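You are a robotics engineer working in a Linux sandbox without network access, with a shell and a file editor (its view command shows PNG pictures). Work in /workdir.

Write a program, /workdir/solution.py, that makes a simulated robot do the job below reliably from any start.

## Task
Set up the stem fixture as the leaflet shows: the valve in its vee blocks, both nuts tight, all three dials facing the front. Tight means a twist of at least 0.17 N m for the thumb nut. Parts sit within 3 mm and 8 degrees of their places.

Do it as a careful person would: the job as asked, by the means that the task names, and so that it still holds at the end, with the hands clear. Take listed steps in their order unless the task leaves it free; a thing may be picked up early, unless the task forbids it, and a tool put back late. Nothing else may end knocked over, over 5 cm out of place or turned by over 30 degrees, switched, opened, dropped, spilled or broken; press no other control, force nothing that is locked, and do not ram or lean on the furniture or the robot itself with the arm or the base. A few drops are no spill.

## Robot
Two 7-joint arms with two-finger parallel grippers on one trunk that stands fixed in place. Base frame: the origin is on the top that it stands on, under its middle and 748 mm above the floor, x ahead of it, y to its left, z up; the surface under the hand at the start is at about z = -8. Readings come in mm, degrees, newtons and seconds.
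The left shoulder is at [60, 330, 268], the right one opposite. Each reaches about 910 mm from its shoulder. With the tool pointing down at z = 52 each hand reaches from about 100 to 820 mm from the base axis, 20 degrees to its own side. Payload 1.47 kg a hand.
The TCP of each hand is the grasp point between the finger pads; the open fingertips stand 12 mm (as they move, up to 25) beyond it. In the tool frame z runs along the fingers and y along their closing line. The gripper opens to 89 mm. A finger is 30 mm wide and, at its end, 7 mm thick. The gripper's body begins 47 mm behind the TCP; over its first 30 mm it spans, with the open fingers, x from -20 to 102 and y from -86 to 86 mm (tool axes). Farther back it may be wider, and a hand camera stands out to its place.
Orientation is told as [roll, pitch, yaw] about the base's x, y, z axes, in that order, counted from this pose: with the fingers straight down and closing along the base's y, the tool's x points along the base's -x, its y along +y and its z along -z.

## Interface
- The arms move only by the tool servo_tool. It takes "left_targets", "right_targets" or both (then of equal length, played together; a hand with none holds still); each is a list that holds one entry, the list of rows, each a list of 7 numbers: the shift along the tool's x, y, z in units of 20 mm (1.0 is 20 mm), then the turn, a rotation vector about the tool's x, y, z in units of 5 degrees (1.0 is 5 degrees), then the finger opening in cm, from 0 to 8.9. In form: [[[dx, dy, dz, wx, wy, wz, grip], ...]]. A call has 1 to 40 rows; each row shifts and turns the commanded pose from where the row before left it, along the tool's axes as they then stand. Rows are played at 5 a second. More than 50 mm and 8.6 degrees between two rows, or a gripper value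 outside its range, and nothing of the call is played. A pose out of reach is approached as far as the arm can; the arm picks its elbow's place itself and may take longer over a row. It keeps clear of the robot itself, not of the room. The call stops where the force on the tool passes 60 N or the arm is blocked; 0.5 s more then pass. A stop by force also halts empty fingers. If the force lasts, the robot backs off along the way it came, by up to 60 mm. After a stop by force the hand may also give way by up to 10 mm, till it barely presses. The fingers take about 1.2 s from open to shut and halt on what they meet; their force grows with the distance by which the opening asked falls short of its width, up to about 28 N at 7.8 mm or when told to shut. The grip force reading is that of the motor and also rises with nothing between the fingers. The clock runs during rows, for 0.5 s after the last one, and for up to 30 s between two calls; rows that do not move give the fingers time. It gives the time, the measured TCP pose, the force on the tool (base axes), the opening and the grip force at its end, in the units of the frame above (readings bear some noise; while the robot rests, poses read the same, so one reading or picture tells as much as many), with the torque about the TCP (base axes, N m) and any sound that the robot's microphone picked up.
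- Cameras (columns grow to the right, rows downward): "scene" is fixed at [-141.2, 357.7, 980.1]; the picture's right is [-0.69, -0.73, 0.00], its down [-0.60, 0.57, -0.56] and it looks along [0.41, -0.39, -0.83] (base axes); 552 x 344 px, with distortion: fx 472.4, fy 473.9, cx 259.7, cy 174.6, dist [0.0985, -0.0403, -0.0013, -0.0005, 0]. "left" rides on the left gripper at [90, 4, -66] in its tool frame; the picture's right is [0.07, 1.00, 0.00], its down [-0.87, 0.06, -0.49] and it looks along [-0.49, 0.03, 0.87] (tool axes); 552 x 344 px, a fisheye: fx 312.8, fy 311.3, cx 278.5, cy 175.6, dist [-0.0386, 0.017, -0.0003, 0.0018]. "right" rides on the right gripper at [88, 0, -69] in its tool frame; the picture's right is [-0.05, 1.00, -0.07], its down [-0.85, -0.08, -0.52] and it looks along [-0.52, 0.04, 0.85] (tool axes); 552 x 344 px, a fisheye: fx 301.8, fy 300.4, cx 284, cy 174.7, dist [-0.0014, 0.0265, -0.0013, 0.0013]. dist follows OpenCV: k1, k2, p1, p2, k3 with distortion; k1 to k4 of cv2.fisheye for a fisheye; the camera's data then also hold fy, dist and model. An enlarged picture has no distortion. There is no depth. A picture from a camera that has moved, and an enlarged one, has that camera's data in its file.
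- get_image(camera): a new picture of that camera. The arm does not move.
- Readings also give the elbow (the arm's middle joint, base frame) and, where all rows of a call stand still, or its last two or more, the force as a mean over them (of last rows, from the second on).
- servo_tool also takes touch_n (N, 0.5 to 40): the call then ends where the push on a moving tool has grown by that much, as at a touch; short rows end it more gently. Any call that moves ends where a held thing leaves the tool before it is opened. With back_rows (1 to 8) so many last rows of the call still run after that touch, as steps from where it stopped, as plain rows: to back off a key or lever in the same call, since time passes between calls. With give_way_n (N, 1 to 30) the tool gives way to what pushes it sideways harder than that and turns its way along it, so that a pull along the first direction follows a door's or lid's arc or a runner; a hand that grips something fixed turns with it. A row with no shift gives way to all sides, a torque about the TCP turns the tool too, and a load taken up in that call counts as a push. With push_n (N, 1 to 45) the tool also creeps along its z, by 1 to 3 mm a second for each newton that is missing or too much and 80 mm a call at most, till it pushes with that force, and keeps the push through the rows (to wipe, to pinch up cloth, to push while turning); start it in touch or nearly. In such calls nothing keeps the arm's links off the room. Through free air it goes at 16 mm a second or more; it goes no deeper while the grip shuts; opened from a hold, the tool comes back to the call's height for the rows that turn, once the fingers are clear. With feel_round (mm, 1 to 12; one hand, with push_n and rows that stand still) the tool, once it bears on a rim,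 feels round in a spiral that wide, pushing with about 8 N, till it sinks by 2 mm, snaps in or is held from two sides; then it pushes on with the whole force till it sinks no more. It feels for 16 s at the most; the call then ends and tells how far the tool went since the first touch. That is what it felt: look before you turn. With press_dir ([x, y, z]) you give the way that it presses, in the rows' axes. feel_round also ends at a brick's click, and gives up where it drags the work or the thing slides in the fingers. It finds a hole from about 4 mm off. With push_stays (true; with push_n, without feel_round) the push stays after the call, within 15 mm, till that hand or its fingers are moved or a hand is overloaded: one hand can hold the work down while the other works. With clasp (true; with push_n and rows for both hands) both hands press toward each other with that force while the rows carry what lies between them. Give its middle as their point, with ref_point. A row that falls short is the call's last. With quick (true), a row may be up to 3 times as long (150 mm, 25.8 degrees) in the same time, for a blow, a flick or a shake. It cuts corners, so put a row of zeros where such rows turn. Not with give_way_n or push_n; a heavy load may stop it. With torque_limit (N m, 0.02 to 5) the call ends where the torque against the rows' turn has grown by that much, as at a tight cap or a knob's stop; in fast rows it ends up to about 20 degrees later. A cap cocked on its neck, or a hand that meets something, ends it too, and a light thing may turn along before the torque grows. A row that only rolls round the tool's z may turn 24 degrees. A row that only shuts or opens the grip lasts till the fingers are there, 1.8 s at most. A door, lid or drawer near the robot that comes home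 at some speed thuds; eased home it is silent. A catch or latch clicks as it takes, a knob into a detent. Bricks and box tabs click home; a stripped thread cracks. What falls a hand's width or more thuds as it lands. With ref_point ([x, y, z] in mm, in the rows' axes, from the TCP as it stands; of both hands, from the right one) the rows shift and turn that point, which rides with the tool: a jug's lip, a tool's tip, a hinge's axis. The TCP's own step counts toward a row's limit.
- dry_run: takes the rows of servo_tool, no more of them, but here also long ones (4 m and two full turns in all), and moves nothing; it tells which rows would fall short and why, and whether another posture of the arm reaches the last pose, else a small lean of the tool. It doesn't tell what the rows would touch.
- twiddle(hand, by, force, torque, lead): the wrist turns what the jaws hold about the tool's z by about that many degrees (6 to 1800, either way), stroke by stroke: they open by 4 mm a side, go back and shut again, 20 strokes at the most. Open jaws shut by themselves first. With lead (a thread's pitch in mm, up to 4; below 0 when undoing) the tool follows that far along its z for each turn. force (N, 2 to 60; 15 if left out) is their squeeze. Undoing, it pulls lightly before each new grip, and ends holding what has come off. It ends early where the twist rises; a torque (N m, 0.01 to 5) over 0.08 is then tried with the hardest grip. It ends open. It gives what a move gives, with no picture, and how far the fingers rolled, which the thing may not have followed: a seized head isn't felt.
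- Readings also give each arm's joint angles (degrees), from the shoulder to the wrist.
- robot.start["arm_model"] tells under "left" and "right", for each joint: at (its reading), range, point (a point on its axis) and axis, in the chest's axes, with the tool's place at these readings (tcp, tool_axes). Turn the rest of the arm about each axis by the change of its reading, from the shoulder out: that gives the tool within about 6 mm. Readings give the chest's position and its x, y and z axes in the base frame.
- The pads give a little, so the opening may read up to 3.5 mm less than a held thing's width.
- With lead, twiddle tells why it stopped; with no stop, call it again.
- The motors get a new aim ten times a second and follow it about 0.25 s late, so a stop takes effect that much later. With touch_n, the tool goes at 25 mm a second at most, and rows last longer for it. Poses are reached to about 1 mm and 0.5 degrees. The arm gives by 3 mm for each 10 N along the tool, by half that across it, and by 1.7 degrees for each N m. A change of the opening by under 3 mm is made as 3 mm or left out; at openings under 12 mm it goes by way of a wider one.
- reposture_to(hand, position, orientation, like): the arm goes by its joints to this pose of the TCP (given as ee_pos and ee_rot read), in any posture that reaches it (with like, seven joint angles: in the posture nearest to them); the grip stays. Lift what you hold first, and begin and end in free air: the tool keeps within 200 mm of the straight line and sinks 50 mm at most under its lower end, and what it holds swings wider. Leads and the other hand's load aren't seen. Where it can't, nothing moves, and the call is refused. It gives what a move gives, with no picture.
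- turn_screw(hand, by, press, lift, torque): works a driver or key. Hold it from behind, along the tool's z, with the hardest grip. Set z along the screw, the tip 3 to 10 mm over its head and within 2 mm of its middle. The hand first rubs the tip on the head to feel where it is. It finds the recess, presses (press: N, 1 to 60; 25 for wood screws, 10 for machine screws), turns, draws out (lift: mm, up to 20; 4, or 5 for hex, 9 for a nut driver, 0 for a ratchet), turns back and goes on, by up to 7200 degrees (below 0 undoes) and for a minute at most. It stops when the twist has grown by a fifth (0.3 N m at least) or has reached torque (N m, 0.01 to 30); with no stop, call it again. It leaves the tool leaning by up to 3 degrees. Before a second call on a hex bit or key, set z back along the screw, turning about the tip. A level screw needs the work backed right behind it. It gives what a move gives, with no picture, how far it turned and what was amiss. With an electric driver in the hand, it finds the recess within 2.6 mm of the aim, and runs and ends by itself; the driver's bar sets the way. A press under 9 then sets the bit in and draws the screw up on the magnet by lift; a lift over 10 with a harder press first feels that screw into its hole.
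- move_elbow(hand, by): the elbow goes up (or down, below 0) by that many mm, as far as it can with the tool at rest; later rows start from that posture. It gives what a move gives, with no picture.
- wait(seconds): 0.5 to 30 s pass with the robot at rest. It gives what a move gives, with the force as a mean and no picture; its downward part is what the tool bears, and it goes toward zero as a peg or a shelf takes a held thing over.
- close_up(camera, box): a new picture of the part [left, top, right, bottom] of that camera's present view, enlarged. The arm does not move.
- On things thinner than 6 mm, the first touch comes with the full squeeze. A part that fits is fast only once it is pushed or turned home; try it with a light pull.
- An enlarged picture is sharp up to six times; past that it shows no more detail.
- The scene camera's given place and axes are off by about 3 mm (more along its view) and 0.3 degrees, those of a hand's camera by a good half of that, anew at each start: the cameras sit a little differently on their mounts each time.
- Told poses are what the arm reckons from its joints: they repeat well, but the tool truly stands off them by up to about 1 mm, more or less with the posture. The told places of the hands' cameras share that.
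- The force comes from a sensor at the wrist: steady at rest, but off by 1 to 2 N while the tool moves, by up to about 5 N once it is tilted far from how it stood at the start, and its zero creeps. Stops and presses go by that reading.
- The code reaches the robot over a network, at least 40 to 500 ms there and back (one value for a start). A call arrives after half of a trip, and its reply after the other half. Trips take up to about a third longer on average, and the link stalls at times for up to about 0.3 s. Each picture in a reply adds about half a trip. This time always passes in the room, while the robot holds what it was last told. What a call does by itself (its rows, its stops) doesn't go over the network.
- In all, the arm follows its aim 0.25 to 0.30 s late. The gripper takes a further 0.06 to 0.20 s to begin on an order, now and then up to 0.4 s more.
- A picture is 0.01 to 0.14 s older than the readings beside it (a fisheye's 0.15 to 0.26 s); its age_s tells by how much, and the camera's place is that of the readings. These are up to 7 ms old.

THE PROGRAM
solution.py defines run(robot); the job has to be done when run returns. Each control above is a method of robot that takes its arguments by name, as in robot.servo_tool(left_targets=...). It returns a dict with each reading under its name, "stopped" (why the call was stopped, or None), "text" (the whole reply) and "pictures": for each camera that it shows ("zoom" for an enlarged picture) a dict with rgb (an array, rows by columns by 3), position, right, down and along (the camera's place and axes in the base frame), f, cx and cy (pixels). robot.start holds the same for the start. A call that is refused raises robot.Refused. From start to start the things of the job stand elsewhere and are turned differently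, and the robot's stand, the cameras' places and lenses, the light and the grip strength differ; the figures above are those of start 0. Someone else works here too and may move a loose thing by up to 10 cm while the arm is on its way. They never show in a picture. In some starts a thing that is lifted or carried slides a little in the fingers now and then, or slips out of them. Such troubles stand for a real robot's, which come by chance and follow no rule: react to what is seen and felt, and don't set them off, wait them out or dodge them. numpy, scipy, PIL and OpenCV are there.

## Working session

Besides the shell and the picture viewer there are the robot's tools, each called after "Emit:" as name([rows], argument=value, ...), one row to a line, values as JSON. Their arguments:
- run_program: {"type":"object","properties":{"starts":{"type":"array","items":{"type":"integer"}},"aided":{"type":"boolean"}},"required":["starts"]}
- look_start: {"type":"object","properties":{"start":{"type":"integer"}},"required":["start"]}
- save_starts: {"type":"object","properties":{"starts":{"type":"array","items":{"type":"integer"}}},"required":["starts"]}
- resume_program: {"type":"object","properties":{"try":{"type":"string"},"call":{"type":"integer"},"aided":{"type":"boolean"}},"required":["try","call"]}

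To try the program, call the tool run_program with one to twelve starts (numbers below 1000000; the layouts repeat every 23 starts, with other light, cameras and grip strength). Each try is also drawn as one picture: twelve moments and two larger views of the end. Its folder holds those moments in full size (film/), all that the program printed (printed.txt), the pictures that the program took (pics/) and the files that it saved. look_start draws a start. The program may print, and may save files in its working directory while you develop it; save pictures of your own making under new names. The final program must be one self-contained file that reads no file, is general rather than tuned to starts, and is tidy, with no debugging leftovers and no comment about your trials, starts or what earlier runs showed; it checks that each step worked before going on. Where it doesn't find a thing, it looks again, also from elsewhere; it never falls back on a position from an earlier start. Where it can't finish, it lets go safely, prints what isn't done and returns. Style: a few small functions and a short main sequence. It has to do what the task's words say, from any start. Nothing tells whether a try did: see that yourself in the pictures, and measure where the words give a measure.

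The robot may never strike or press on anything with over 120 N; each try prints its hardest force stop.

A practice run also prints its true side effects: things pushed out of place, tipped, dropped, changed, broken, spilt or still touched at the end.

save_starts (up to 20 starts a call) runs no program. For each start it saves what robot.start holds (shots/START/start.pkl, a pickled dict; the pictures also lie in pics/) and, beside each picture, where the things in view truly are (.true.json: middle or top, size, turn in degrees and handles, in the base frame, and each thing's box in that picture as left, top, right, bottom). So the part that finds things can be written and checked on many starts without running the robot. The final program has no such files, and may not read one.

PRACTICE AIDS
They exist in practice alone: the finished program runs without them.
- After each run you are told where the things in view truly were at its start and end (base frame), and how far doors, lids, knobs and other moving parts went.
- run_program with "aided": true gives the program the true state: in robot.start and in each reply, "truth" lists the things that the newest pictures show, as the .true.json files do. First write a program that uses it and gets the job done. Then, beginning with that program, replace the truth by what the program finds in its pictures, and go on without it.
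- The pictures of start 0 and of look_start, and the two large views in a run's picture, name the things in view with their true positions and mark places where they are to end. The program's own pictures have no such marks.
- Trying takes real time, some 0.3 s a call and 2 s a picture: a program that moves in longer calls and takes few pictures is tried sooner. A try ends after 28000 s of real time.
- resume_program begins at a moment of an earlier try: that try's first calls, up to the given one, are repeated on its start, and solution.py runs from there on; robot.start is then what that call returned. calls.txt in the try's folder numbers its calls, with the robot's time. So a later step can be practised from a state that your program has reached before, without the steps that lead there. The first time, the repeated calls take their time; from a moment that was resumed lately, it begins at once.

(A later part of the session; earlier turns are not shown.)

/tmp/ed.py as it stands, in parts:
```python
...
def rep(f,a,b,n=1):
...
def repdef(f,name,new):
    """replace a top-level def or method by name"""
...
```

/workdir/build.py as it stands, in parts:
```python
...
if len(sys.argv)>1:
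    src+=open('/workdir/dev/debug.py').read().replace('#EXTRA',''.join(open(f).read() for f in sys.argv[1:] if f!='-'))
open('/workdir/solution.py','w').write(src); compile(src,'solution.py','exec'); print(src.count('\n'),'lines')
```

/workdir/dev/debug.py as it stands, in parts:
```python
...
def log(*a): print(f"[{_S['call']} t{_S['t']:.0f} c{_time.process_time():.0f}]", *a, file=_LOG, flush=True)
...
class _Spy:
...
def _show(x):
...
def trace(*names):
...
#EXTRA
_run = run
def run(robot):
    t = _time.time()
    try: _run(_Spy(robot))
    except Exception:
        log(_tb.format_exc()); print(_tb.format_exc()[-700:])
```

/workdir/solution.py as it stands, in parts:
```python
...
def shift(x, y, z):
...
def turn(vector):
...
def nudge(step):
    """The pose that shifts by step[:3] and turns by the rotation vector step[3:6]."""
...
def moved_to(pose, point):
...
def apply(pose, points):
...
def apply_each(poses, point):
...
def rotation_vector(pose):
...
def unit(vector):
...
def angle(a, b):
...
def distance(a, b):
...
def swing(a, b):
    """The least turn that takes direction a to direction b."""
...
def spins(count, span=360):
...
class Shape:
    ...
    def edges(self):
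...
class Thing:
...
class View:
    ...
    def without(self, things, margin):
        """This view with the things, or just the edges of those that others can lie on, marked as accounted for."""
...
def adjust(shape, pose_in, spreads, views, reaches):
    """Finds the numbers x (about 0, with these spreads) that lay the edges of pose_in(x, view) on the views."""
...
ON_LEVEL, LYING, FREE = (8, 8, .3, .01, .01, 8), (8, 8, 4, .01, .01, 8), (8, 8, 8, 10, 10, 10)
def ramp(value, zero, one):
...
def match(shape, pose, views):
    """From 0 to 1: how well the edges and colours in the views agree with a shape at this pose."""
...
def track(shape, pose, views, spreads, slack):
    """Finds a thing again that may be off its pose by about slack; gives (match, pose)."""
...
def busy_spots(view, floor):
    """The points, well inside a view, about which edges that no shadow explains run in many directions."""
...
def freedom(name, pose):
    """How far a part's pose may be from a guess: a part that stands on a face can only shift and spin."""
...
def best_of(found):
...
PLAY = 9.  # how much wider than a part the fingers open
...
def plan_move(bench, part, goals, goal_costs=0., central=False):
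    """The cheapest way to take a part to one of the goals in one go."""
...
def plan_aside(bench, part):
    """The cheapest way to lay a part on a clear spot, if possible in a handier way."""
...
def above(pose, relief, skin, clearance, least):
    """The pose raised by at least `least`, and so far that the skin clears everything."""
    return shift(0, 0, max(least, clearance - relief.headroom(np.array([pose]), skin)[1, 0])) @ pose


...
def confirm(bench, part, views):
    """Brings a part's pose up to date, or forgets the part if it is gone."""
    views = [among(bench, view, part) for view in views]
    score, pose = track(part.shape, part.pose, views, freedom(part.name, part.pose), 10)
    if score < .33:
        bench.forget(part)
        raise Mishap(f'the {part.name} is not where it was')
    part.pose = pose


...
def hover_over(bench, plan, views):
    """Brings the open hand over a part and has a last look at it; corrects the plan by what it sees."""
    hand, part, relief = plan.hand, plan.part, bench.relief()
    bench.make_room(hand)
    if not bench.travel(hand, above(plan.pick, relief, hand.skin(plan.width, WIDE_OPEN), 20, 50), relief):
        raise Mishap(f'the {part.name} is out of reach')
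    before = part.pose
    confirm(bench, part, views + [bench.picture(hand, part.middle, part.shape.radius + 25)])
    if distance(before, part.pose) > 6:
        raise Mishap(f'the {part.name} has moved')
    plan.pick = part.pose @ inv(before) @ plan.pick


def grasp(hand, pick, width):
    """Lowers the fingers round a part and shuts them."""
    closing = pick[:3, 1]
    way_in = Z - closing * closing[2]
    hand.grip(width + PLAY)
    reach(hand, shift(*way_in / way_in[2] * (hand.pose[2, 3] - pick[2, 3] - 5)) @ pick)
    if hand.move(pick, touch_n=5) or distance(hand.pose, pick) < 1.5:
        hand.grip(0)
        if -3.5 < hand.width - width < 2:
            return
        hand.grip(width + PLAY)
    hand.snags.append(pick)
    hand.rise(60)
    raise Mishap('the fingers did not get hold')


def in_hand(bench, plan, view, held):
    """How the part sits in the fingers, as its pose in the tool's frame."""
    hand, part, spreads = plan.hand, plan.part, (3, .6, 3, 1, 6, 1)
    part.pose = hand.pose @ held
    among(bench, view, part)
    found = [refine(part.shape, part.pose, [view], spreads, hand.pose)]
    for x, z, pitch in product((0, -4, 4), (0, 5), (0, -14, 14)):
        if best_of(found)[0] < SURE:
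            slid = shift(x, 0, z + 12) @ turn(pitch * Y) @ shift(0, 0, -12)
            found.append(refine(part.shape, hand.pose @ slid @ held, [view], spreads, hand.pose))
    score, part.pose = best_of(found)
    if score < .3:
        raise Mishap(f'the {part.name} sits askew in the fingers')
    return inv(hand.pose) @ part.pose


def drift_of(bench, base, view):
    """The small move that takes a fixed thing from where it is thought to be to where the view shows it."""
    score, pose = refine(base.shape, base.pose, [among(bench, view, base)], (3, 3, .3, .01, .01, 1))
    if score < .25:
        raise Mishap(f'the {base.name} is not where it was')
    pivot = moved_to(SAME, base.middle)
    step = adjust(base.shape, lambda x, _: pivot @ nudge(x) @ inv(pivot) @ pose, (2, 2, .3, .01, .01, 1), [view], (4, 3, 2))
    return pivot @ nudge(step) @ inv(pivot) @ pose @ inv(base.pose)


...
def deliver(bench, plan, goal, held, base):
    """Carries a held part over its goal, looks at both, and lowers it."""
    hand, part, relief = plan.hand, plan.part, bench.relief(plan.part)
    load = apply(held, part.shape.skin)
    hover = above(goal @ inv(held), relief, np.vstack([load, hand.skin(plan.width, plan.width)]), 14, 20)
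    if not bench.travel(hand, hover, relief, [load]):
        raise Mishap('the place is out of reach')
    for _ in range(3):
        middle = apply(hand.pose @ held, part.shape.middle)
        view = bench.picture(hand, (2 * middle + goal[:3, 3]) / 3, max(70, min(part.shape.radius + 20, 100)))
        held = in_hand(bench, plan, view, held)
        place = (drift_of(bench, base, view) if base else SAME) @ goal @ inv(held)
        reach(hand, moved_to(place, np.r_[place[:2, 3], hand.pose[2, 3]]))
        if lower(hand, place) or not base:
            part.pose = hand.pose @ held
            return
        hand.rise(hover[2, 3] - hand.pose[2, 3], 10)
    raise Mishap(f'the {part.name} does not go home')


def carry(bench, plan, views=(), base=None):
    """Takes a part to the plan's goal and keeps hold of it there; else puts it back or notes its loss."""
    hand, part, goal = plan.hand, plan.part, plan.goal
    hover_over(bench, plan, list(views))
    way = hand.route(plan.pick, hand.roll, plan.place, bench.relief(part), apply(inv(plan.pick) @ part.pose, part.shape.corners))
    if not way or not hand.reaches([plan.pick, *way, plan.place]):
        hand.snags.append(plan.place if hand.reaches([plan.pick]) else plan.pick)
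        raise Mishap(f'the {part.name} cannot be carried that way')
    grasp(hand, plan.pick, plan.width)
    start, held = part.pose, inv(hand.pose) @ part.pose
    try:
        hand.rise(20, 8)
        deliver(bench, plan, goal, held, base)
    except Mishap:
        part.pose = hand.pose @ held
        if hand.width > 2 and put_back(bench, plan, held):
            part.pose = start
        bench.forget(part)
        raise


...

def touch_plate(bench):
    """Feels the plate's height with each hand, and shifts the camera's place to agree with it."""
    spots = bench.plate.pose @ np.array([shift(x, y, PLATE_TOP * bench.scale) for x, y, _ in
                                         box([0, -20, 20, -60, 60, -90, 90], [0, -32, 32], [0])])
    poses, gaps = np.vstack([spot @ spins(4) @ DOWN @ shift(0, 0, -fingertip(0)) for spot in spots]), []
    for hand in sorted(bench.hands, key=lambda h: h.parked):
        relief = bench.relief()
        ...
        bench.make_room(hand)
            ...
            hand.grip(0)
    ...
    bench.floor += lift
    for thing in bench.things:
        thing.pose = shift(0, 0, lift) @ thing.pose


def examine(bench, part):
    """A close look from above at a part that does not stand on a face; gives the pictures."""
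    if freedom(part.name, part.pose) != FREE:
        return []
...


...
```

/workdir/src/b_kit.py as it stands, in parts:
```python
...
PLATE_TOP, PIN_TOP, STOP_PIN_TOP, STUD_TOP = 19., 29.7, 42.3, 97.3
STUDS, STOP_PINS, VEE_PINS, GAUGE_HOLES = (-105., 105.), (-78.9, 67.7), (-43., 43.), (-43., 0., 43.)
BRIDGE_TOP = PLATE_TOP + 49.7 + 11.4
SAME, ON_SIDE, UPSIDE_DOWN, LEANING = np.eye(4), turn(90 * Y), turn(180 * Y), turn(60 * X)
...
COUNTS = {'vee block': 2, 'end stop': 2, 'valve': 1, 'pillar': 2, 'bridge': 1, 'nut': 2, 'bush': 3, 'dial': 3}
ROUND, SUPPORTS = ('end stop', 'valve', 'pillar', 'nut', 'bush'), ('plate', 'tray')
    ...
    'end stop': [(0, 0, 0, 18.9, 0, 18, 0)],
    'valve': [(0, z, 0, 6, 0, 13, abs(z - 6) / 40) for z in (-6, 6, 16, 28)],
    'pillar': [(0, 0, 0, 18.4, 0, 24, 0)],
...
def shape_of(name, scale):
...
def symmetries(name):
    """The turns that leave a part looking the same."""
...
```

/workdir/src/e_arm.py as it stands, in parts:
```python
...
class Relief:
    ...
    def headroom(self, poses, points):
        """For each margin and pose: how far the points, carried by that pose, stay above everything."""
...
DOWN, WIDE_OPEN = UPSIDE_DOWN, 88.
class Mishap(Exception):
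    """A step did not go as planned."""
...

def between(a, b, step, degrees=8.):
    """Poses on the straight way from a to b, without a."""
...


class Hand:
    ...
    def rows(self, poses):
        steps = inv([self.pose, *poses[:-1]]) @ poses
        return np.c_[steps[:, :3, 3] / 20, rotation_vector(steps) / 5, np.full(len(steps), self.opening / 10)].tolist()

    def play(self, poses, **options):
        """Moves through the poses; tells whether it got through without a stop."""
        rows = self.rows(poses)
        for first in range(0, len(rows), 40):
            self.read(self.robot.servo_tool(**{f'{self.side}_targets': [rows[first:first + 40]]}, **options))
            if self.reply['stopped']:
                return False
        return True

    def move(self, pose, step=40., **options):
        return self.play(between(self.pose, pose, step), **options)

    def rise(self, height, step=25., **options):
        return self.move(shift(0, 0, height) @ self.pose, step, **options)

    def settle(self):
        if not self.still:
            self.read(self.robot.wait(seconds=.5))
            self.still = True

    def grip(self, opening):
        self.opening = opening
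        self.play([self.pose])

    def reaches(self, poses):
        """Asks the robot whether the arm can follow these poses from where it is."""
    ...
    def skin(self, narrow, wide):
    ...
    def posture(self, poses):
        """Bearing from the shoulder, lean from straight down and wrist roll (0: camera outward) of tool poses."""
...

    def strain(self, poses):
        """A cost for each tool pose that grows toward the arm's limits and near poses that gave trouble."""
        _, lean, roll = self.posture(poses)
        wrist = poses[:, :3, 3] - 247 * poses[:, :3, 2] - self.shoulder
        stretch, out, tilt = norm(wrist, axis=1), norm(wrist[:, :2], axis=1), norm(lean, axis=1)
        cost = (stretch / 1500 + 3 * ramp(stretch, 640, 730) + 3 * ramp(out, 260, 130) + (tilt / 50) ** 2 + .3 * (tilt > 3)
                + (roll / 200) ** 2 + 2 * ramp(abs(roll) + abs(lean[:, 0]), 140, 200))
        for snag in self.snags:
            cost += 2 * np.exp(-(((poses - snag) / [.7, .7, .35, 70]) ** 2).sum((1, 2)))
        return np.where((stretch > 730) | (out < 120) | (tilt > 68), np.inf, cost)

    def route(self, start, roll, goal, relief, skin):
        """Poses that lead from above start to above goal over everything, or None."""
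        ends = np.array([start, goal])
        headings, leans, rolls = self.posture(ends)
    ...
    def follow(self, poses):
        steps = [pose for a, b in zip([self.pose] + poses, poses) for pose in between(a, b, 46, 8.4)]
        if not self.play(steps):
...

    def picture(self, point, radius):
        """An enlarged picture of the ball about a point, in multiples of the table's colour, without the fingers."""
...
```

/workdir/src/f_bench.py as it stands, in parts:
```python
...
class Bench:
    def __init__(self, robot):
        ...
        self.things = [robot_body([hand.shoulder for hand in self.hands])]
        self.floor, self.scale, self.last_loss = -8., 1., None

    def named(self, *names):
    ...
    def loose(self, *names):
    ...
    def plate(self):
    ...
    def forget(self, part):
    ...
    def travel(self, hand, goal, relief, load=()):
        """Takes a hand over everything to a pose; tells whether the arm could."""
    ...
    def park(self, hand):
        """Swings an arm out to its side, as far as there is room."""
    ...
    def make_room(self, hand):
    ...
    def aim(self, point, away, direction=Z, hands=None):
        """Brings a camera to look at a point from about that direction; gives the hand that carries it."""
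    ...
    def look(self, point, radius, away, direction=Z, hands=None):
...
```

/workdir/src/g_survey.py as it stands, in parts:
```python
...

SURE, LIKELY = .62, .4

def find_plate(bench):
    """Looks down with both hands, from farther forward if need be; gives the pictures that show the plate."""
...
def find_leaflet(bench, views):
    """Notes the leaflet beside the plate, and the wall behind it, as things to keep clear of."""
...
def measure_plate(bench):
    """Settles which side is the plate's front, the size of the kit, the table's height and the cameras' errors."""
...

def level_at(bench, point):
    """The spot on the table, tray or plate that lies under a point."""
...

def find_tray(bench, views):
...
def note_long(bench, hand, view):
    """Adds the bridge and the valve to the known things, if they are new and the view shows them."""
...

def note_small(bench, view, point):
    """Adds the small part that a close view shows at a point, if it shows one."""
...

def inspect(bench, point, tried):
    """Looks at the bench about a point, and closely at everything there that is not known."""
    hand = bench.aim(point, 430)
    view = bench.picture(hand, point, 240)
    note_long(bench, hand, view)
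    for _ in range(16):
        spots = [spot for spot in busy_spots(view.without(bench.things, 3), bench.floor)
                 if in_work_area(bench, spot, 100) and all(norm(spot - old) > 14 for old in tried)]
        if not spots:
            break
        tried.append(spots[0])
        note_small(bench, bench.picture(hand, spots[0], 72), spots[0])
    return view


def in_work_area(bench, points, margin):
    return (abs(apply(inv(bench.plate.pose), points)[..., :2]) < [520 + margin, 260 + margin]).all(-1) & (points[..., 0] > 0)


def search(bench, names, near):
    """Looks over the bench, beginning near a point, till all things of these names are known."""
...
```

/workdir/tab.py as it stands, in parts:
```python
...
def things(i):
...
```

View /workdir/pics/v.png

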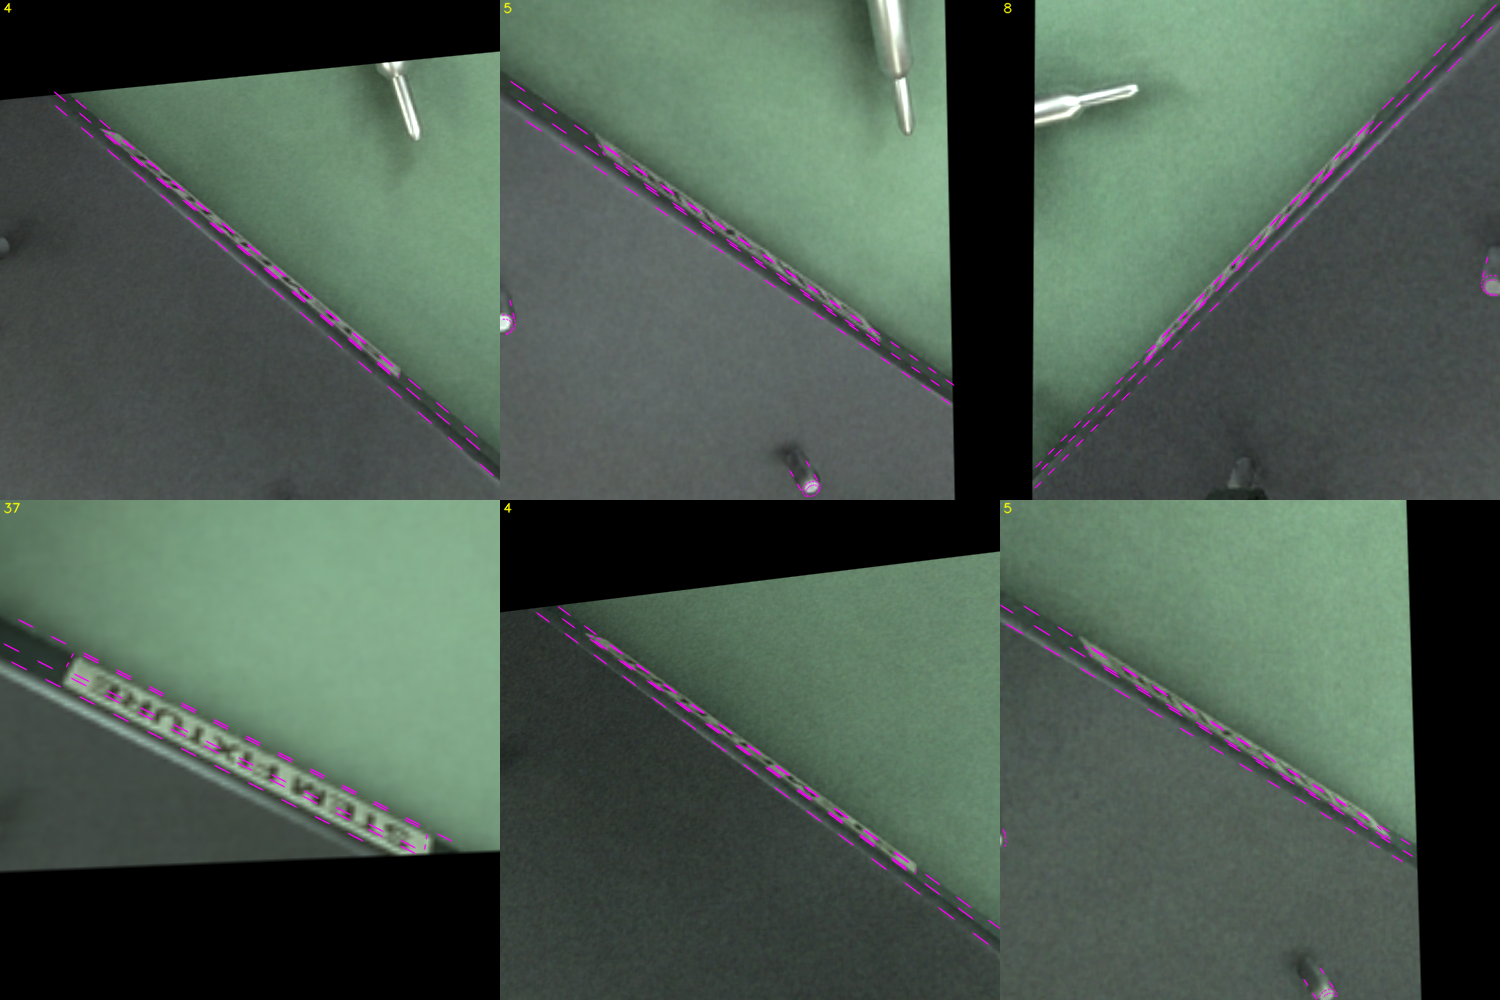

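```bash
cd /workdir && python3 - <<'E'
exec(open('/workdir/dev/ed.py').read())
rep('src/b_kit.py',"(0, z, 0, 6, 0, 13,","(0, z, 0, 7, 0, 13,")
# --- arm
repdef('src/e_arm.py','read','''
    def read(self, reply, aim=None):
        """Takes in a reply's readings; aim is the pose that the arm was told to end in, if that is known."""
        self.reply, self.width, self.still = reply, reply[f'{self.side}_grip_width'], False
        tilt = Rotation.from_euler('xyz', reply[f'{self.side}_ee_rot'], degrees=True).as_rotvec(degrees=True)
        self.aim = self.pose = shift(*reply[f'{self.side}_ee_pos']) @ turn(tilt) @ DOWN
        self.roll = reply[f'{self.side}_joint angles'][6] * self.outward
        if aim is not None and not reply['stopped'] and distance(aim, self.pose) < 2:
            error = inv(aim) @ self.pose
            self.aim = aim @ nudge(.3 * np.r_[error[:3, 3], rotation_vector(error)])
''')
rep('src/e_arm.py',"steps = inv([self.pose, *poses[:-1]]) @ poses","steps = inv([self.aim, *poses[:-1]]) @ poses")
repdef('src/e_arm.py','play','''
    def play(self, poses, **options):
        """Moves through the poses; tells whether it got through without a stop."""
        for stage in np.array_split(poses, (len(poses) + 39) // 40):
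            self.read(self.robot.servo_tool(**{f'{self.side}_targets': [self.rows(stage)]}, **options), stage[-1])
            if self.reply['stopped']:
                return False
        return True
''')
rep('src/e_arm.py',"between(self.pose, pose, step)","between(self.aim, pose, step)")
rep('src/e_arm.py',"shift(0, 0, height) @ self.pose","shift(0, 0, height) @ self.aim")
rep('src/e_arm.py',"self.read(self.robot.wait(seconds=.5))","self.read(self.robot.wait(seconds=.5), self.aim)")
rep('src/e_arm.py',"self.play([self.pose])","self.play([self.aim])")
rep('src/e_arm.py',"zip([self.pose] + poses, poses) for pose in between(a, b, 46, 8.4)","zip([self.aim] + poses, poses) for pose in between(a, b, 46)")
rep('src/e_arm.py',"def between(a, b, step, degrees=8.):","def between(a, b, step, degrees=7.8):")
repdef('src/e_arm.py','strain','''
    def strain(self, poses):
        """A cost for each tool pose that grows toward the arm's limits and near poses that gave trouble."""
        _, lean, roll = self.posture(poses)
        wrist = apply_each(poses, -247 * Z)
        stretch, out = norm(wrist - self.shoulder, axis=1), norm((wrist - self.shoulder)[:, :2], axis=1)
        to_other = norm(([wrist, poses[:, :3, 3]] - self.shoulder * [1, -1, 1])[..., :2], axis=2).min(0)
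        tilt = norm(lean, axis=1)
        cost = (stretch / 1500 + 3 * ramp(stretch, 640, 730) + 3 * ramp(out, 260, 130) + 3 * ramp(to_other, 280, 170)
                + (tilt / 50) ** 2 + .3 * (tilt > 3) + (roll / 200) ** 2 + 2 * ramp(abs(roll) + abs(lean[:, 0]), 140, 200))
        for snag in self.snags:
            cost += 2 * np.exp(-(((poses - snag) / [.7, .7, .35, 70]) ** 2).sum((1, 2)))
        return np.where((stretch > 730) | (out < 120) | (tilt > 68), np.inf, cost)
''')
# --- survey
repdef('src/g_survey.py','note_small','''
def note_small(bench, view, point, least):
    """Adds the small part that a view shows at a point, if it matches well enough; gives the match."""
    found, view = [], view.without(bench.things, 1)
    for handy, name in product((True, False), ('vee block', 'bush', 'nut', 'end stop', 'pillar', 'dial')):
        if best_of(found)[0] < SURE or (handy and name != 'dial'):
            found.append((*find_small(name, shape_of(name, bench.scale), level_at(bench, point), view, handy), name))
    score, pose, name = best_of(found)
    if score > least:
        shape, sight = shape_of(name, bench.scale), pose[:3, 3] - view.eye
        gap = apply(pose, shape.corners)[:, 2].min() - level_at(bench, pose[:3, 3])[2]
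        bench.things.append(Thing(name, shape, shift(*-gap * sight / sight[2]) @ pose))
    return score
''')
repdef('src/g_survey.py','inspect','''
def inspect(bench, point, tried):
    """Looks at the bench about a point, enlarges all that is not known, and goes up to what stays doubtful."""
    hand = bench.aim(point, 430)
    view, doubtful = bench.picture(hand, point, 240), []
    note_long(bench, hand, view)
    for _ in range(16):
        spots = [spot for spot in busy_spots(view.without(bench.things, 3), bench.floor)
                 if in_work_area(bench, spot, 100) and all(norm(spot - old) > 14 for old in tried)]
        if not spots:
            break
        tried.append(spots[0])
        if DOUBTFUL < note_small(bench, bench.picture(hand, spots[0], 72), spots[0], GOOD) <= GOOD:
            doubtful.append(spots[0])
    for spot in doubtful:
        with suppress(Mishap):
            note_small(bench, bench.look(spot, 72, 250), spot, LIKELY)
    return view
''')
rep('src/g_survey.py',"SURE, LIKELY = .62, .4","SURE, GOOD, LIKELY, DOUBTFUL = .62, .5, .42, .3")
s=open('src/j_job.py').read(); i=s.index('def touch_plate'); j=s.index('def examine'); tp=s[i:j]
rep('src/g_survey.py','def level_at',tp+'def level_at')
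rep('src/g_survey.py',"""    for thing in bench.things:
        thing.pose = shift(0, 0, lift)""","""    for thing in bench.things[1:]:
        thing.pose = shift(0, 0, lift)""")
rep('src/f_bench.py',"-8., 1., None","-8., 1., np.zeros(3)")
E
cat > src/i_carry.py <<'E'
# ---------------------------------------------------------------- taking and carrying

def above(pose, relief, skin, clearance, least):
    """The pose raised by at least `least`, and so far that the skin clears everything."""
    return shift(0, 0, max(least, clearance - relief.headroom(np.array([pose]), skin)[1, 0])) @ pose


def withdrawn(pose, height):
    """A tool pose raised in such a way that open fingers slide off what is between them."""
    way = Z - pose[:3, 1] * pose[2, 1]
    return shift(*way / way[2] * height) @ pose


def among(bench, view, subject):
    """The view with everything near its subject as what may hide that."""
    view.screens = [thing for thing in bench.things if thing is not subject and thing.name != 'wall'
                    and norm(thing.middle - subject.middle) < thing.shape.radius + subject.shape.radius + 50]
    return view


def portrait(bench, hand, part):
    return among(bench, bench.picture(hand, part.middle, part.shape.radius + 25), part)


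def confirm(bench, part, views):
    """Brings a part's pose up to date, or forgets the part if it is gone."""
    score, pose = track(part.shape, part.pose, views, freedom(part.name, part.pose), 10)
    if score < .35:
        bench.forget(part)
        raise Mishap(f'the {part.name} is not where it was')
    part.pose = pose


def examine(bench, part):
    """A close look from above at a part that does not stand on a face; gives the pictures."""
    if freedom(part.name, part.pose) != FREE:
        return []
    views = [portrait(bench, bench.aim(part.middle, 220), part)]
    confirm(bench, part, views)
    return views


def hover_over(bench, plan):
    hand, relief = plan.hand, bench.relief()
    bench.make_room(hand)
    if not bench.travel(hand, above(plan.pick, relief, hand.skin(plan.width, WIDE_OPEN), 20, 50), relief):
        raise Mishap(f'the {plan.part.name} is out of reach')


def last_look(bench, plan, views):
    """Corrects a plan by where the part now lies, and makes sure that the arm can carry it out."""
    hand, part, before = plan.hand, plan.part, plan.part.pose
    confirm(bench, part, [*views, portrait(bench, hand, part)])
    if distance(before, part.pose) > 8:
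        raise Mishap(f'the {part.name} has moved')
    if part.name in ROUND:
        part.pose = moved_to(swing(before[:3, 2], part.pose[:3, 2]) @ before, part.pose[:3, 3])
    plan.pick = part.pose @ inv(before) @ plan.pick
    load = apply(inv(plan.pick) @ part.pose, part.shape.corners)
    way = hand.route(plan.pick, hand.roll, plan.place, bench.relief(part), load)
    if not way or not hand.reaches([plan.pick, *way, plan.place]):
        hand.snags.append(plan.place if hand.reaches([plan.pick]) else plan.pick)
        raise Mishap(f'the {part.name} cannot be carried that way')


def grasp(plan):
    """Lowers the fingers round a part and shuts them."""
    hand, pick = plan.hand, plan.pick
    hand.grip(plan.width + PLAY)
    hand.follow([withdrawn(pick, hand.pose[2, 3] - pick[2, 3] - 5)])
    if hand.move(pick, 4, touch_n=4) or distance(hand.pose, pick) < 1.5:
        hand.grip(0)
        if -3.5 < hand.width - plan.width < 2.5:
            return
    hand.snags.append(pick)
    let_go(plan)
    raise Mishap(f'the fingers did not get hold of the {plan.part.name}')


def let_go(plan):
    plan.hand.grip(plan.width + PLAY)
    plan.hand.move(withdrawn(plan.hand.aim, 55), 12)
    plan.hand.grip(WIDE_OPEN)


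def in_hand(bench, plan, view, held):
    """How the part now sits in the fingers, as its pose in the tool's frame."""
    hand, part, found = plan.hand, plan.part, []
    part.pose = hand.pose @ held
    among(bench, view, part)
    for pitch, x, z in product((0, -14, 14), (0, -4, 4), (0, 5)):
        if best_of(found)[0] < SURE:
            slid = shift(x, 0, z + 12) @ turn(pitch * Y) @ shift(0, 0, -12)
            score, pose = refine(part.shape, hand.pose @ slid @ held, [view], (3, .6, 3, 1, 6, 1), hand.pose)
            found.append((score - .012 * min(distance(pose, part.pose), 5), pose))
    score, part.pose = best_of(found)
    if score < DOUBTFUL:
        raise Mishap(f'the {part.name} sits askew in the fingers')
    return inv(hand.pose) @ part.pose


def drift_of(bench, base, view):
    """The small move that takes a fixed thing from where it is thought to be to where the view shows it."""
    step = adjust(base.shape, lambda x, _: base.pose @ nudge(x), (1, 1, .3, .01, .01, .4), [among(bench, view, base)],
                  (7, 5, 3, 2))
    return base.pose @ nudge(step) @ inv(base.pose)


def lower(hand, place, feel):
    """Lowers what the hand holds till it bears, feeling round if it catches; tells whether it got home."""
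    hand.move(moved_to(place, np.r_[place[:2, 3], hand.aim[2, 3]]), 8)
    hand.move(shift(0, 0, -4) @ place, 2.5, touch_n=3.5)
    if feel and hand.pose[2, 3] > place[2, 3] + 1.5:
        hand.play([hand.aim] * 3, push_n=10, feel_round=3, press_dir=(-hand.pose[2, :3]).tolist())
    return hand.pose[2, 3] < place[2, 3] + 3


def deliver(bench, plan, goal, held, base):
    """Carries a held part over its goal, looks at both, and lowers it."""
    hand, part, relief = plan.hand, plan.part, bench.relief(plan.part)
    load = apply(held, part.shape.skin)
    hover = above(goal @ inv(held), relief, np.vstack([load, hand.skin(plan.width, plan.width)]), 16, 20)
    hand.follow(between(hand.aim, shift(0, 0, 20) @ hand.aim, 8))
    if not bench.travel(hand, hover, relief, [load]):
        raise Mishap('the place is out of reach')
    for _ in range(3):
        middle = apply(hand.pose @ held, part.shape.middle)
        view = bench.picture(hand, (2 * middle + goal[:3, 3]) / 3, max(70, part.shape.radius + 20))
        if not holds(plan):
            raise Mishap(f'the {part.name} has slipped out')
        held = in_hand(bench, plan, view, held)
        place = (drift_of(bench, base, view) if base else SAME) @ goal @ inv(held)
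        if lower(hand, place, base) or not base:
            return
        hand.rise(hover[2, 3] - hand.pose[2, 3], 10)
    raise Mishap(f'the {part.name} does not go home')


def holds(plan):
    return plan.hand.width > plan.width / 2


def carry(bench, plan, views, base=None):
    """Takes a part to the plan's goal and keeps hold of it there; else puts it back or notes its loss."""
    hand, part, goal = plan.hand, plan.part, plan.goal
    hover_over(bench, plan)
    last_look(bench, plan, views)
    grasp(plan)
    held = inv(hand.pose) @ part.pose
    try:
        deliver(bench, plan, goal, held, base)
        part.pose = goal
    except Mishap:
        hand.grip(0)
        if hand.width > 2:
            put_back(bench, plan, held)
        part.pose = hand.pose @ held
        bench.forget(part)
        raise


def put_back(bench, plan, held):
    """Sets a held part down where it was taken or, failing that, on what is under it."""
    hand = plan.hand
    hand.snags.append(plan.place)
    with suppress(Mishap):
        bench.travel(hand, shift(0, 0, 40) @ plan.pick, bench.relief(plan.part), [apply(held, plan.part.shape.skin)])
    hand.rise(plan.pick[2, 3] - hand.pose[2, 3] - 2, 3, touch_n=3)
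    let_go(plan)


E
cat > src/j_job.py <<'E'
# ---------------------------------------------------------------- the job

# The leaflet's steps: a part, and where its middle belongs along the plate and over the table.
STEPS = ([('vee block', x, PLATE_TOP + 15.8) for x in VEE_PINS] + [('end stop', x, PLATE_TOP + 18.65) for x in STOP_PINS]
         + [('valve', np.mean(STOP_PINS), PLATE_TOP + 27.4)] + [('pillar', x, PLATE_TOP + 24.85) for x in STUDS]
         + [('bridge', 0, BRIDGE_TOP - 5.7)] + [('nut', x, BRIDGE_TOP + 7.15) for x in STUDS]
         + [('bush', x, BRIDGE_TOP - 1.7) for x in GAUGE_HOLES] + [('dial', x, BRIDGE_TOP + 30) for x in GAUGE_HOLES])
ATTEMPTS = 10


def lay_aside(bench, part):
    """Lays a part, or else a neighbour that hems it in, on a clear spot."""
    for other in sorted(bench.loose(), key=lambda thing: norm(thing.middle - part.middle))[:3]:
        if norm(other.middle - part.middle) < other.shape.radius + 70 and plan_aside(bench, other).hand:
            views = examine(bench, other)
            plan = plan_aside(bench, other)
            if plan.hand:
                carry(bench, plan, views)
                let_go(plan)
                return confirm(bench, other, [portrait(bench, plan.hand, other)])
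    bench.forget(part)
    raise Mishap(f'the {part.name} cannot be gripped')


def lies_on_plate(bench, part):
    corners = apply(inv(bench.plate.pose) @ part.pose, part.shape.corners)
    return (abs(corners[:, :2]) < bench.plate.shape.corners.max(0)[:2] - 3).all(1).any()


def check_seat(bench, hand, part):
    """Makes sure, if need be from a second side, that a part that was let go sits at its place."""
    views, goal = [portrait(bench, hand, part)], part.pose
    while True:
        score, pose = best_of(refine(part.shape, shift(0, 0, height) @ goal, views, (2, 2, 2, 4, 4, 8))
                              for height in range(0, 1 if len(views) == 1 else 80, 4))
        if score > DOUBTFUL and distance(pose, goal) < 2.8 and angle(pose[:3, 2], goal[:3, 2]) < 6:
            part.pose, part.fixed = goal @ turn(rotation_vector(inv(goal) @ pose) * Z * (part.name == 'dial')), True
            return
        if len(views) > 1:
            part.pose, part.fixed = pose, False
            if score < LIKELY:
                bench.forget(part)
            raise Mishap(f'the {part.name} does not sit at its place')
        views.append(portrait(bench, bench.aim(part.middle, 230, unit(Z - .8 * bench.plate.pose[:3, 1])), part))


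def screw_down(bench, plan, seat):
    pass


def face_front(bench, dial, seat):
    """Turns a dial in its bush till it faces the front."""
    for _ in range(5):
        if angle(dial.pose[:3, 0], seat[:3, 0]) < 3.5:
            return
        plan = plan_move(bench, dial, np.array([seat]), central=True)
        if plan.hand:
            with suppress(Mishap):
                hover_over(bench, plan)
                grasp(plan)
                plan.hand.move(plan.place)
                let_go(plan)
                dial.pose = seat
            check_seat(bench, plan.hand, dial)
    raise Mishap('the dial does not turn to the front')


def fit_once(bench, name, seat):
    """One move toward having a part of that name at its seat; tells whether it is there."""
    search(bench, [name], bench.last_loss)
    for part in bench.loose():
        if lies_on_plate(bench, part):
            return lay_aside(bench, part)
    if not bench.loose(name):
        raise Mishap(f'no {name} is to be found')
    start = shift(0, 0, (STUD_TOP - BRIDGE_TOP - 1) * bench.scale * (name == 'nut')) @ seat
    goals = start @ (spins(24) if name == 'dial' else symmetries(name))
    costs = (name == 'dial') * 2 * np.sqrt(angle(goals[:, :3, 0], seat[:3, 0]) / 180)
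    part = min(bench.loose(name), key=lambda p: plan_move(bench, p, goals, costs, name == 'nut').cost)
    views = examine(bench, part)
    plan = plan_move(bench, part, goals, costs, name == 'nut')
    if plan.cost > 10:
        return lay_aside(bench, part)
    carry(bench, plan, views, bench.named('bridge')[0] if name in ('bush', 'dial') else bench.plate)
    if name == 'nut':
        screw_down(bench, plan, seat)
    let_go(plan)
    check_seat(bench, plan.hand, part)
    if name == 'dial':
        face_front(bench, part, seat)
    return True


def fit(bench, name, x, z):
    """Brings a part of that name to its place, trying anew after a mishap."""
    seat = bench.plate.pose @ shift(x * bench.scale, 0, z * bench.scale) @ turn(-90 * Y * (name == 'valve'))
    trouble = Mishap(f'the {name} cannot be brought to its place')
    for _ in range(ATTEMPTS):
        try:
            if fit_once(bench, name, seat):
                return
        except Mishap as mishap:
            trouble = mishap
    raise trouble


def survey(bench):
    views = find_plate(bench)
    find_leaflet(bench, views)
    measure_plate(bench)
    find_tray(bench, views)
    search(bench, COUNTS, bench.plate.middle)
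    touch_plate(bench)


def run(robot):
    bench, to_do = Bench(robot), list(STEPS)
    try:
        survey(bench)
        while to_do:
            fit(bench, *to_do[0])
            to_do.pop(0)
    except Mishap as mishap:
        print(f'Not done: {", ".join(name for name, _, _ in to_do)} ({mishap}).')
    for hand in bench.hands:
        with suppress(Mishap):
            bench.park(hand)
E
python3 - <<'E'
exec(open('/workdir/dev/ed.py').read())
rep('src/b_kit.py','(-43., 0., 43.)','(-43., 43., 0.)')
rep('dev/debug.py','''_run = run
def run(robot):
    t = _time.time()
''','''_fit, _survey = fit, survey
def fit(bench, name, x, z):
    k = [s[:2] for s in _STEPS].index((name, x))
    _pk.dump(dict(k=k, start=_S['start'], floor=bench.floor, scale=bench.scale, things=[(t.name, t.pose, t.fixed, t.shape.radius / shape_of(t.name, 1.).radius) for t in bench.things[1:]],
                  hands=[{a: getattr(h, a) for a in ('mount', 'mount_error', 'table_colour', 'parked', 'snags', 'opening')} for h in bench.hands]), open(f"ck{_S['call']}.pkl", 'wb'))
    log('STEP', k, name, x); _fit(bench, name, x, z)
_STEPS = list(STEPS)
def survey(bench):
    ck = _S.get('ck')
    if not ck: return _survey(bench)
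    bench.floor, bench.scale = ck['floor'], ck['scale']
    bench.things += [Thing(n, shape_of(n, round(s, 3)), T, f) for n, T, f, s in ck['things']]
    for h, d in zip(bench.hands, ck['hands']): vars(h).update(d)
_run = run
def run(robot):
    t = _time.time(); robot = _Spy(robot)
    if robot.start['t'] > 5:
        ck = _S['ck'] = _pk.load(open(open('/workdir/resume.txt').read().strip(), 'rb')); del STEPS[:ck['k']]
        robot.start = {**robot.start, **ck['start']}
    _S['start'] = {k: robot.start[k] for k in ('arm_model', 'chest position')}
    _S['start']['pictures'] = {k: dict(v, rgb=np.zeros((344, 552, 0))) for k, v in robot.start['pictures'].items()}
''')
rep('dev/debug.py','_run(_Spy(robot))','_run(robot)')
E
cat > dev/x_nut.py <<'E'
def screw_down(bench, plan, seat):
    h=plan.hand; part=plan.part; held=inv(plan.place)@part.pose
    h.rise(-20,2,touch_n=3); h.settle(); log('NUT bottom above bridge',(h.pose@held)[2,3]-seat[2,3])
    for k in range(9):
        h.read(h.robot.twiddle(hand=h.side,by=360 if k<2 else 1080,lead=1.25,torque=.25)); h.opening=h.width
        v=among(bench,bench.picture(h,part.middle,35),part)
        sc,part.pose=best_of(refine(part.shape,shift(0,0,d)@seat,[v],(.5,.5,3,1,1,1)) for d in range(0,20,2))
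        log('NUT',k,sc,(part.pose-seat)[:3,3],'tool',(h.pose@held-seat)[:3,3], [k for k in h.reply if not k.startswith(('left','right'))] if k==0 else '', h.reply['stopped'], h.reply[h.side+'_moment'])
        if part.pose[2,3]-seat[2,3]<1 and 'twist' in h.reply['text']: break
    part.pose=seat
E
cat > dev/x_trace.py <<'E'
trace('plan_move','confirm','track','in_hand','lower','touch_plate','measure_plate','note_small','leaflet_ends','free_spot','check_seat')
_fs=find_small
def find_small(name, shape, point, view, handy):
    r=_fs(name, shape, point, view, handy)
    if r[0]>.3: log('    small',name,handy,_show(r))
    return r
_df=drift_of
def drift_of(bench, base, view):
    r=_df(bench, base, view); log('drift',(r@base.pose-base.pose)[:3,3],'%.2f'%rotation_vector(r)[2]); return r
_rf=refine
def refine(*a,**k):
    r=_rf(*a,**k); c=[f.name for f in _tb.extract_stack()[-4:-1]]
    if 'in_hand' in c or 'check_seat' in c: log('    refine','in_hand' if 'in_hand' in c else 'seat','%.2f'%r[0],'shift',(r[1]-a[1])[:3,3],'turn',rotation_vector(r[1]@inv(a[1])))
    return r
_pl=Hand.play
def _play(self, poses, **o):
    r=_pl(self, poses, **o)
    if r and not o and len(poses)>1: log('    err',(self.pose-poses[-1])[:3,3])
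    return r
Hand.play=_play
E
python3 build.py dev/x_trace.py dev/x_nut.py && python3 -m pyflakes solution.py 2>/dev/null | head; cd /tmp && python3 -c "
exec(open('/workdir/solution.py').read()); s=shape_of('plate',1.); print(s.middle,len(s.edges[0]),s.corners.min(0))"
```

```text
1626 lines
[ 0.   0.  48.6] 1378 [-126.6  -47.     0. ]
```

Emit:
run_program(starts=[0,2,1], aided=true)

```text
start 0: the program ran to its end; ended at 873 s after 404 calls; force stops 0; side effects: none; picture: runs/011_start0/film.png
truly, at the start (base frame, mm): vee block middle [266.0, 415.0, 8.0], turned -97.0 degrees; end stop middle [509.0, 274.0, 11.0], turned -79.0 degrees; spacer pillar middle [273.0, 158.0, 17.0], turned -9.0 degrees; vee block middle [318.0, 98.0, 8.0], turned -71.0 degrees; end stop middle [242.0, 42.0, 11.0], turned 67.0 degrees; spacer pillar middle [189.0, 171.0, 17.0], turned 163.0 degrees; gauge bridge middle [443.0, 99.0, -2.0], turned -74.0 degrees; setting valve middle [291.0, -403.0, 20.0], turned -91.0 degrees; gauge bush middle [484.0, -202.0, 1.0], turned -180.0 degrees; dial gauge middle [378.0, -207.0, 6.0], turned -146.0 degrees; gauge bush middle [306.0, -226.0, 1.0], turned -104.0 degrees; dial gauge middle [208.0, -81.0, 1.0], turned 148.0 degrees; gauge bush middle [251.0, -157.0, 1.0], turned -40.0 degrees; dial gauge middle [382.0, -496.0, 8.0], turned -177.0 degrees; thumb nut middle [223.0, 340.0, -1.0], turned -143.0 degrees; thumb nut middle [284.0, 237.0, -1.0], turned 113.0 degrees
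truly, at the end (base frame, mm): vee block middle [320.0, -99.0, 27.0], turned 92.0 degrees; end stop middle [316.0, 23.0, 30.0], turned -152.0 degrees; spacer pillar middle [315.0, 49.0, 36.0], turned -24.0 degrees; vee block middle [318.0, -13.0, 27.0], turned -88.0 degrees; end stop middle [321.0, -124.0, 30.0], turned 128.0 degrees; spacer pillar middle [322.0, -160.0, 36.0], turned 134.0 degrees; gauge bridge middle [319.0, -56.0, 66.0], turned -88.0 degrees; gauge bush middle [484.0, -202.0, 1.0], turned -180.0 degrees; dial gauge middle [378.0, -207.0, 6.0], turned -146.0 degrees; gauge bush middle [306.0, -226.0, 1.0], turned -104.0 degrees; dial gauge middle [209.0, -28.0, 1.0], turned 145.0 degrees; gauge bush middle [251.0, -157.0, 1.0], turned -40.0 degrees; dial gauge middle [381.0, -496.0, 8.0], turned -177.0 degrees; thumb nut middle [223.0, 340.0, -1.0], turned -143.0 degrees; thumb nut middle [315.0, 49.0, 79.0], turned 34.0 degrees
Not done: nut, bush, bush, bush, dial, dial, dial (the nut cannot be carried that way).
cpu 46 wall 785 pics 85 MB 196

start 2: the program ran to its end; ended at 1143 s after 712 calls; force stops 0; side effects: none; picture: runs/011_start2/film.png
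truly, at the start (base frame, mm): vee block middle [265.0, 102.0, 15.0], turned -81.0 degrees; end stop middle [443.0, -40.0, 17.0], turned 149.0 degrees; spacer pillar middle [353.0, 191.0, 24.0], turned -114.0 degrees; vee block middle [390.0, -44.0, 15.0], turned -34.0 degrees; end stop middle [162.0, 152.0, 17.0], turned 76.0 degrees; spacer pillar middle [133.0, 95.0, 24.0], turned -84.0 degrees; gauge bridge middle [483.0, 351.0, 4.0], turned 124.0 degrees; setting valve middle [233.0, -425.0, 27.0], turned -111.0 degrees; gauge bush middle [473.0, 13.0, 8.0], turned 29.0 degrees; dial gauge middle [442.0, -127.0, 7.0], turned -108.0 degrees; gauge bush middle [466.0, -435.0, 8.0], turned -171.0 degrees; dial gauge middle [450.0, -282.0, 7.0], turned 171.0 degrees; gauge bush middle [339.0, -323.0, 16.0], turned -98.0 degrees; dial gauge middle [394.0, -255.0, 12.0], turned -122.0 degrees; thumb nut middle [234.0, 194.0, 5.0], turned -94.0 degrees; thumb nut middle [454.0, 140.0, 5.0], turned 59.0 degrees
truly, at the end (base frame, mm): vee block middle [313.0, -61.0, 34.0], turned -90.0 degrees; end stop middle [448.0, 9.0, 7.0], turned 175.0 degrees; spacer pillar middle [353.0, 191.0, 24.0], turned -114.0 degrees; vee block middle [312.0, -152.0, 34.0], turned 90.0 degrees; end stop middle [314.0, -24.0, 37.0], turned 77.0 degrees; spacer pillar middle [133.0, 95.0, 24.0], turned -84.0 degrees; gauge bridge middle [483.0, 351.0, 4.0], turned 124.0 degrees; setting valve middle [233.0, -425.0, 27.0], turned -111.0 degrees; gauge bush middle [181.0, -19.0, 8.0], turned -63.0 degrees; dial gauge middle [442.0, -127.0, 7.0], turned -108.0 degrees; gauge bush middle [466.0, -435.0, 8.0], turned -171.0 degrees; dial gauge middle [450.0, -282.0, 7.0], turned 171.0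 degrees; gauge bush middle [339.0, -323.0, 16.0], turned -98.0 degrees; dial gauge middle [394.0, -255.0, 12.0], turned -122.0 degrees; thumb nut middle [234.0, 194.0, 5.0], turned -94.0 degrees; thumb nut middle [454.0, 140.0, 5.0], turned 59.0 degrees
Not done: end stop, valve, pillar, pillar, bridge, nut, nut, bush, bush, bush, dial, dial, dial (the end stop cannot be gripped).
cpu 159 wall 1007 pics 189 MB 195

start 1: the program ran to its end; ended at 777 s after 473 calls; force stops 0; side effects: none; picture: runs/011_start1/film.png
truly, at the start (base frame, mm): vee block middle [222.0, 224.0, 6.0], turned -99.0 degrees; end stop middle [375.0, 105.0, 9.0], turned -50.0 degrees; spacer pillar middle [361.0, 34.0, 15.0], turned 14.0 degrees; vee block middle [371.0, 187.0, 6.0], turned -112.0 degrees; end stop middle [410.0, 26.0, 9.0], turned -155.0 degrees; spacer pillar middle [224.0, 74.0, 15.0], turned 131.0 degrees; gauge bridge middle [574.0, 410.0, -4.0], turned 48.0 degrees; setting valve middle [270.0, -281.0, 18.0], turned -128.0 degrees; gauge bush middle [385.0, -65.0, -1.0], turned 138.0 degrees; dial gauge middle [447.0, -25.0, -1.0], turned 85.0 degrees; gauge bush middle [80.0, -158.0, -1.0], turned -54.0 degrees; dial gauge middle [497.0, -267.0, -1.0], turned 133.0 degrees; gauge bush middle [453.0, -104.0, -1.0], turned 78.0 degrees; dial gauge middle [193.0, -178.0, -1.0], turned -15.0 degrees; thumb nut middle [242.0, 399.0, -3.0], turned -122.0 degrees; thumb nut middle [290.0, 335.0, -3.0], turned -57.0 degrees
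truly, at the end (base frame, mm): vee block middle [289.0, -27.0, 25.0], turned -95.0 degrees; end stop middle [375.0, 105.0, 9.0], turned -50.0 degrees; spacer pillar middle [361.0, 34.0, 15.0], turned 14.0 degrees; vee block middle [296.0, 59.0, 25.0], turned -95.0 degrees; end stop middle [410.0, 27.0, 9.0], turned -155.0 degrees; spacer pillar middle [224.0, 74.0, 15.0], turned 131.0 degrees; gauge bridge middle [574.0, 410.0, -4.0], turned 48.0 degrees; setting valve middle [270.0, -281.0, 18.0], turned -128.0 degrees; gauge bush middle [385.0, -65.0, -1.0], turned 138.0 degrees; dial gauge middle [447.0, -25.0, -1.0], turned 85.0 degrees; gauge bush middle [80.0, -158.0, -1.0], turned -54.0 degrees; dial gauge middle [497.0, -267.0, -1.0], turned 133.0 degrees; gauge bush middle [453.0, -104.0, -1.0], turned 78.0 degrees; dial gauge middle [193.0, -178.0, -1.0], turned -15.0 degrees; thumb nut middle [242.0, 399.0, -3.0], turned -122.0 degrees; thumb nut middle [290.0, 335.0, -3.0], turned -57.0 degrees
Not done: end stop, end stop, valve, pillar, pillar, bridge, nut, nut, bush, bush, bush, dial, dial, dial (the end stop is not where it was).
cpu 81 wall 675 pics 111 MB 195
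```

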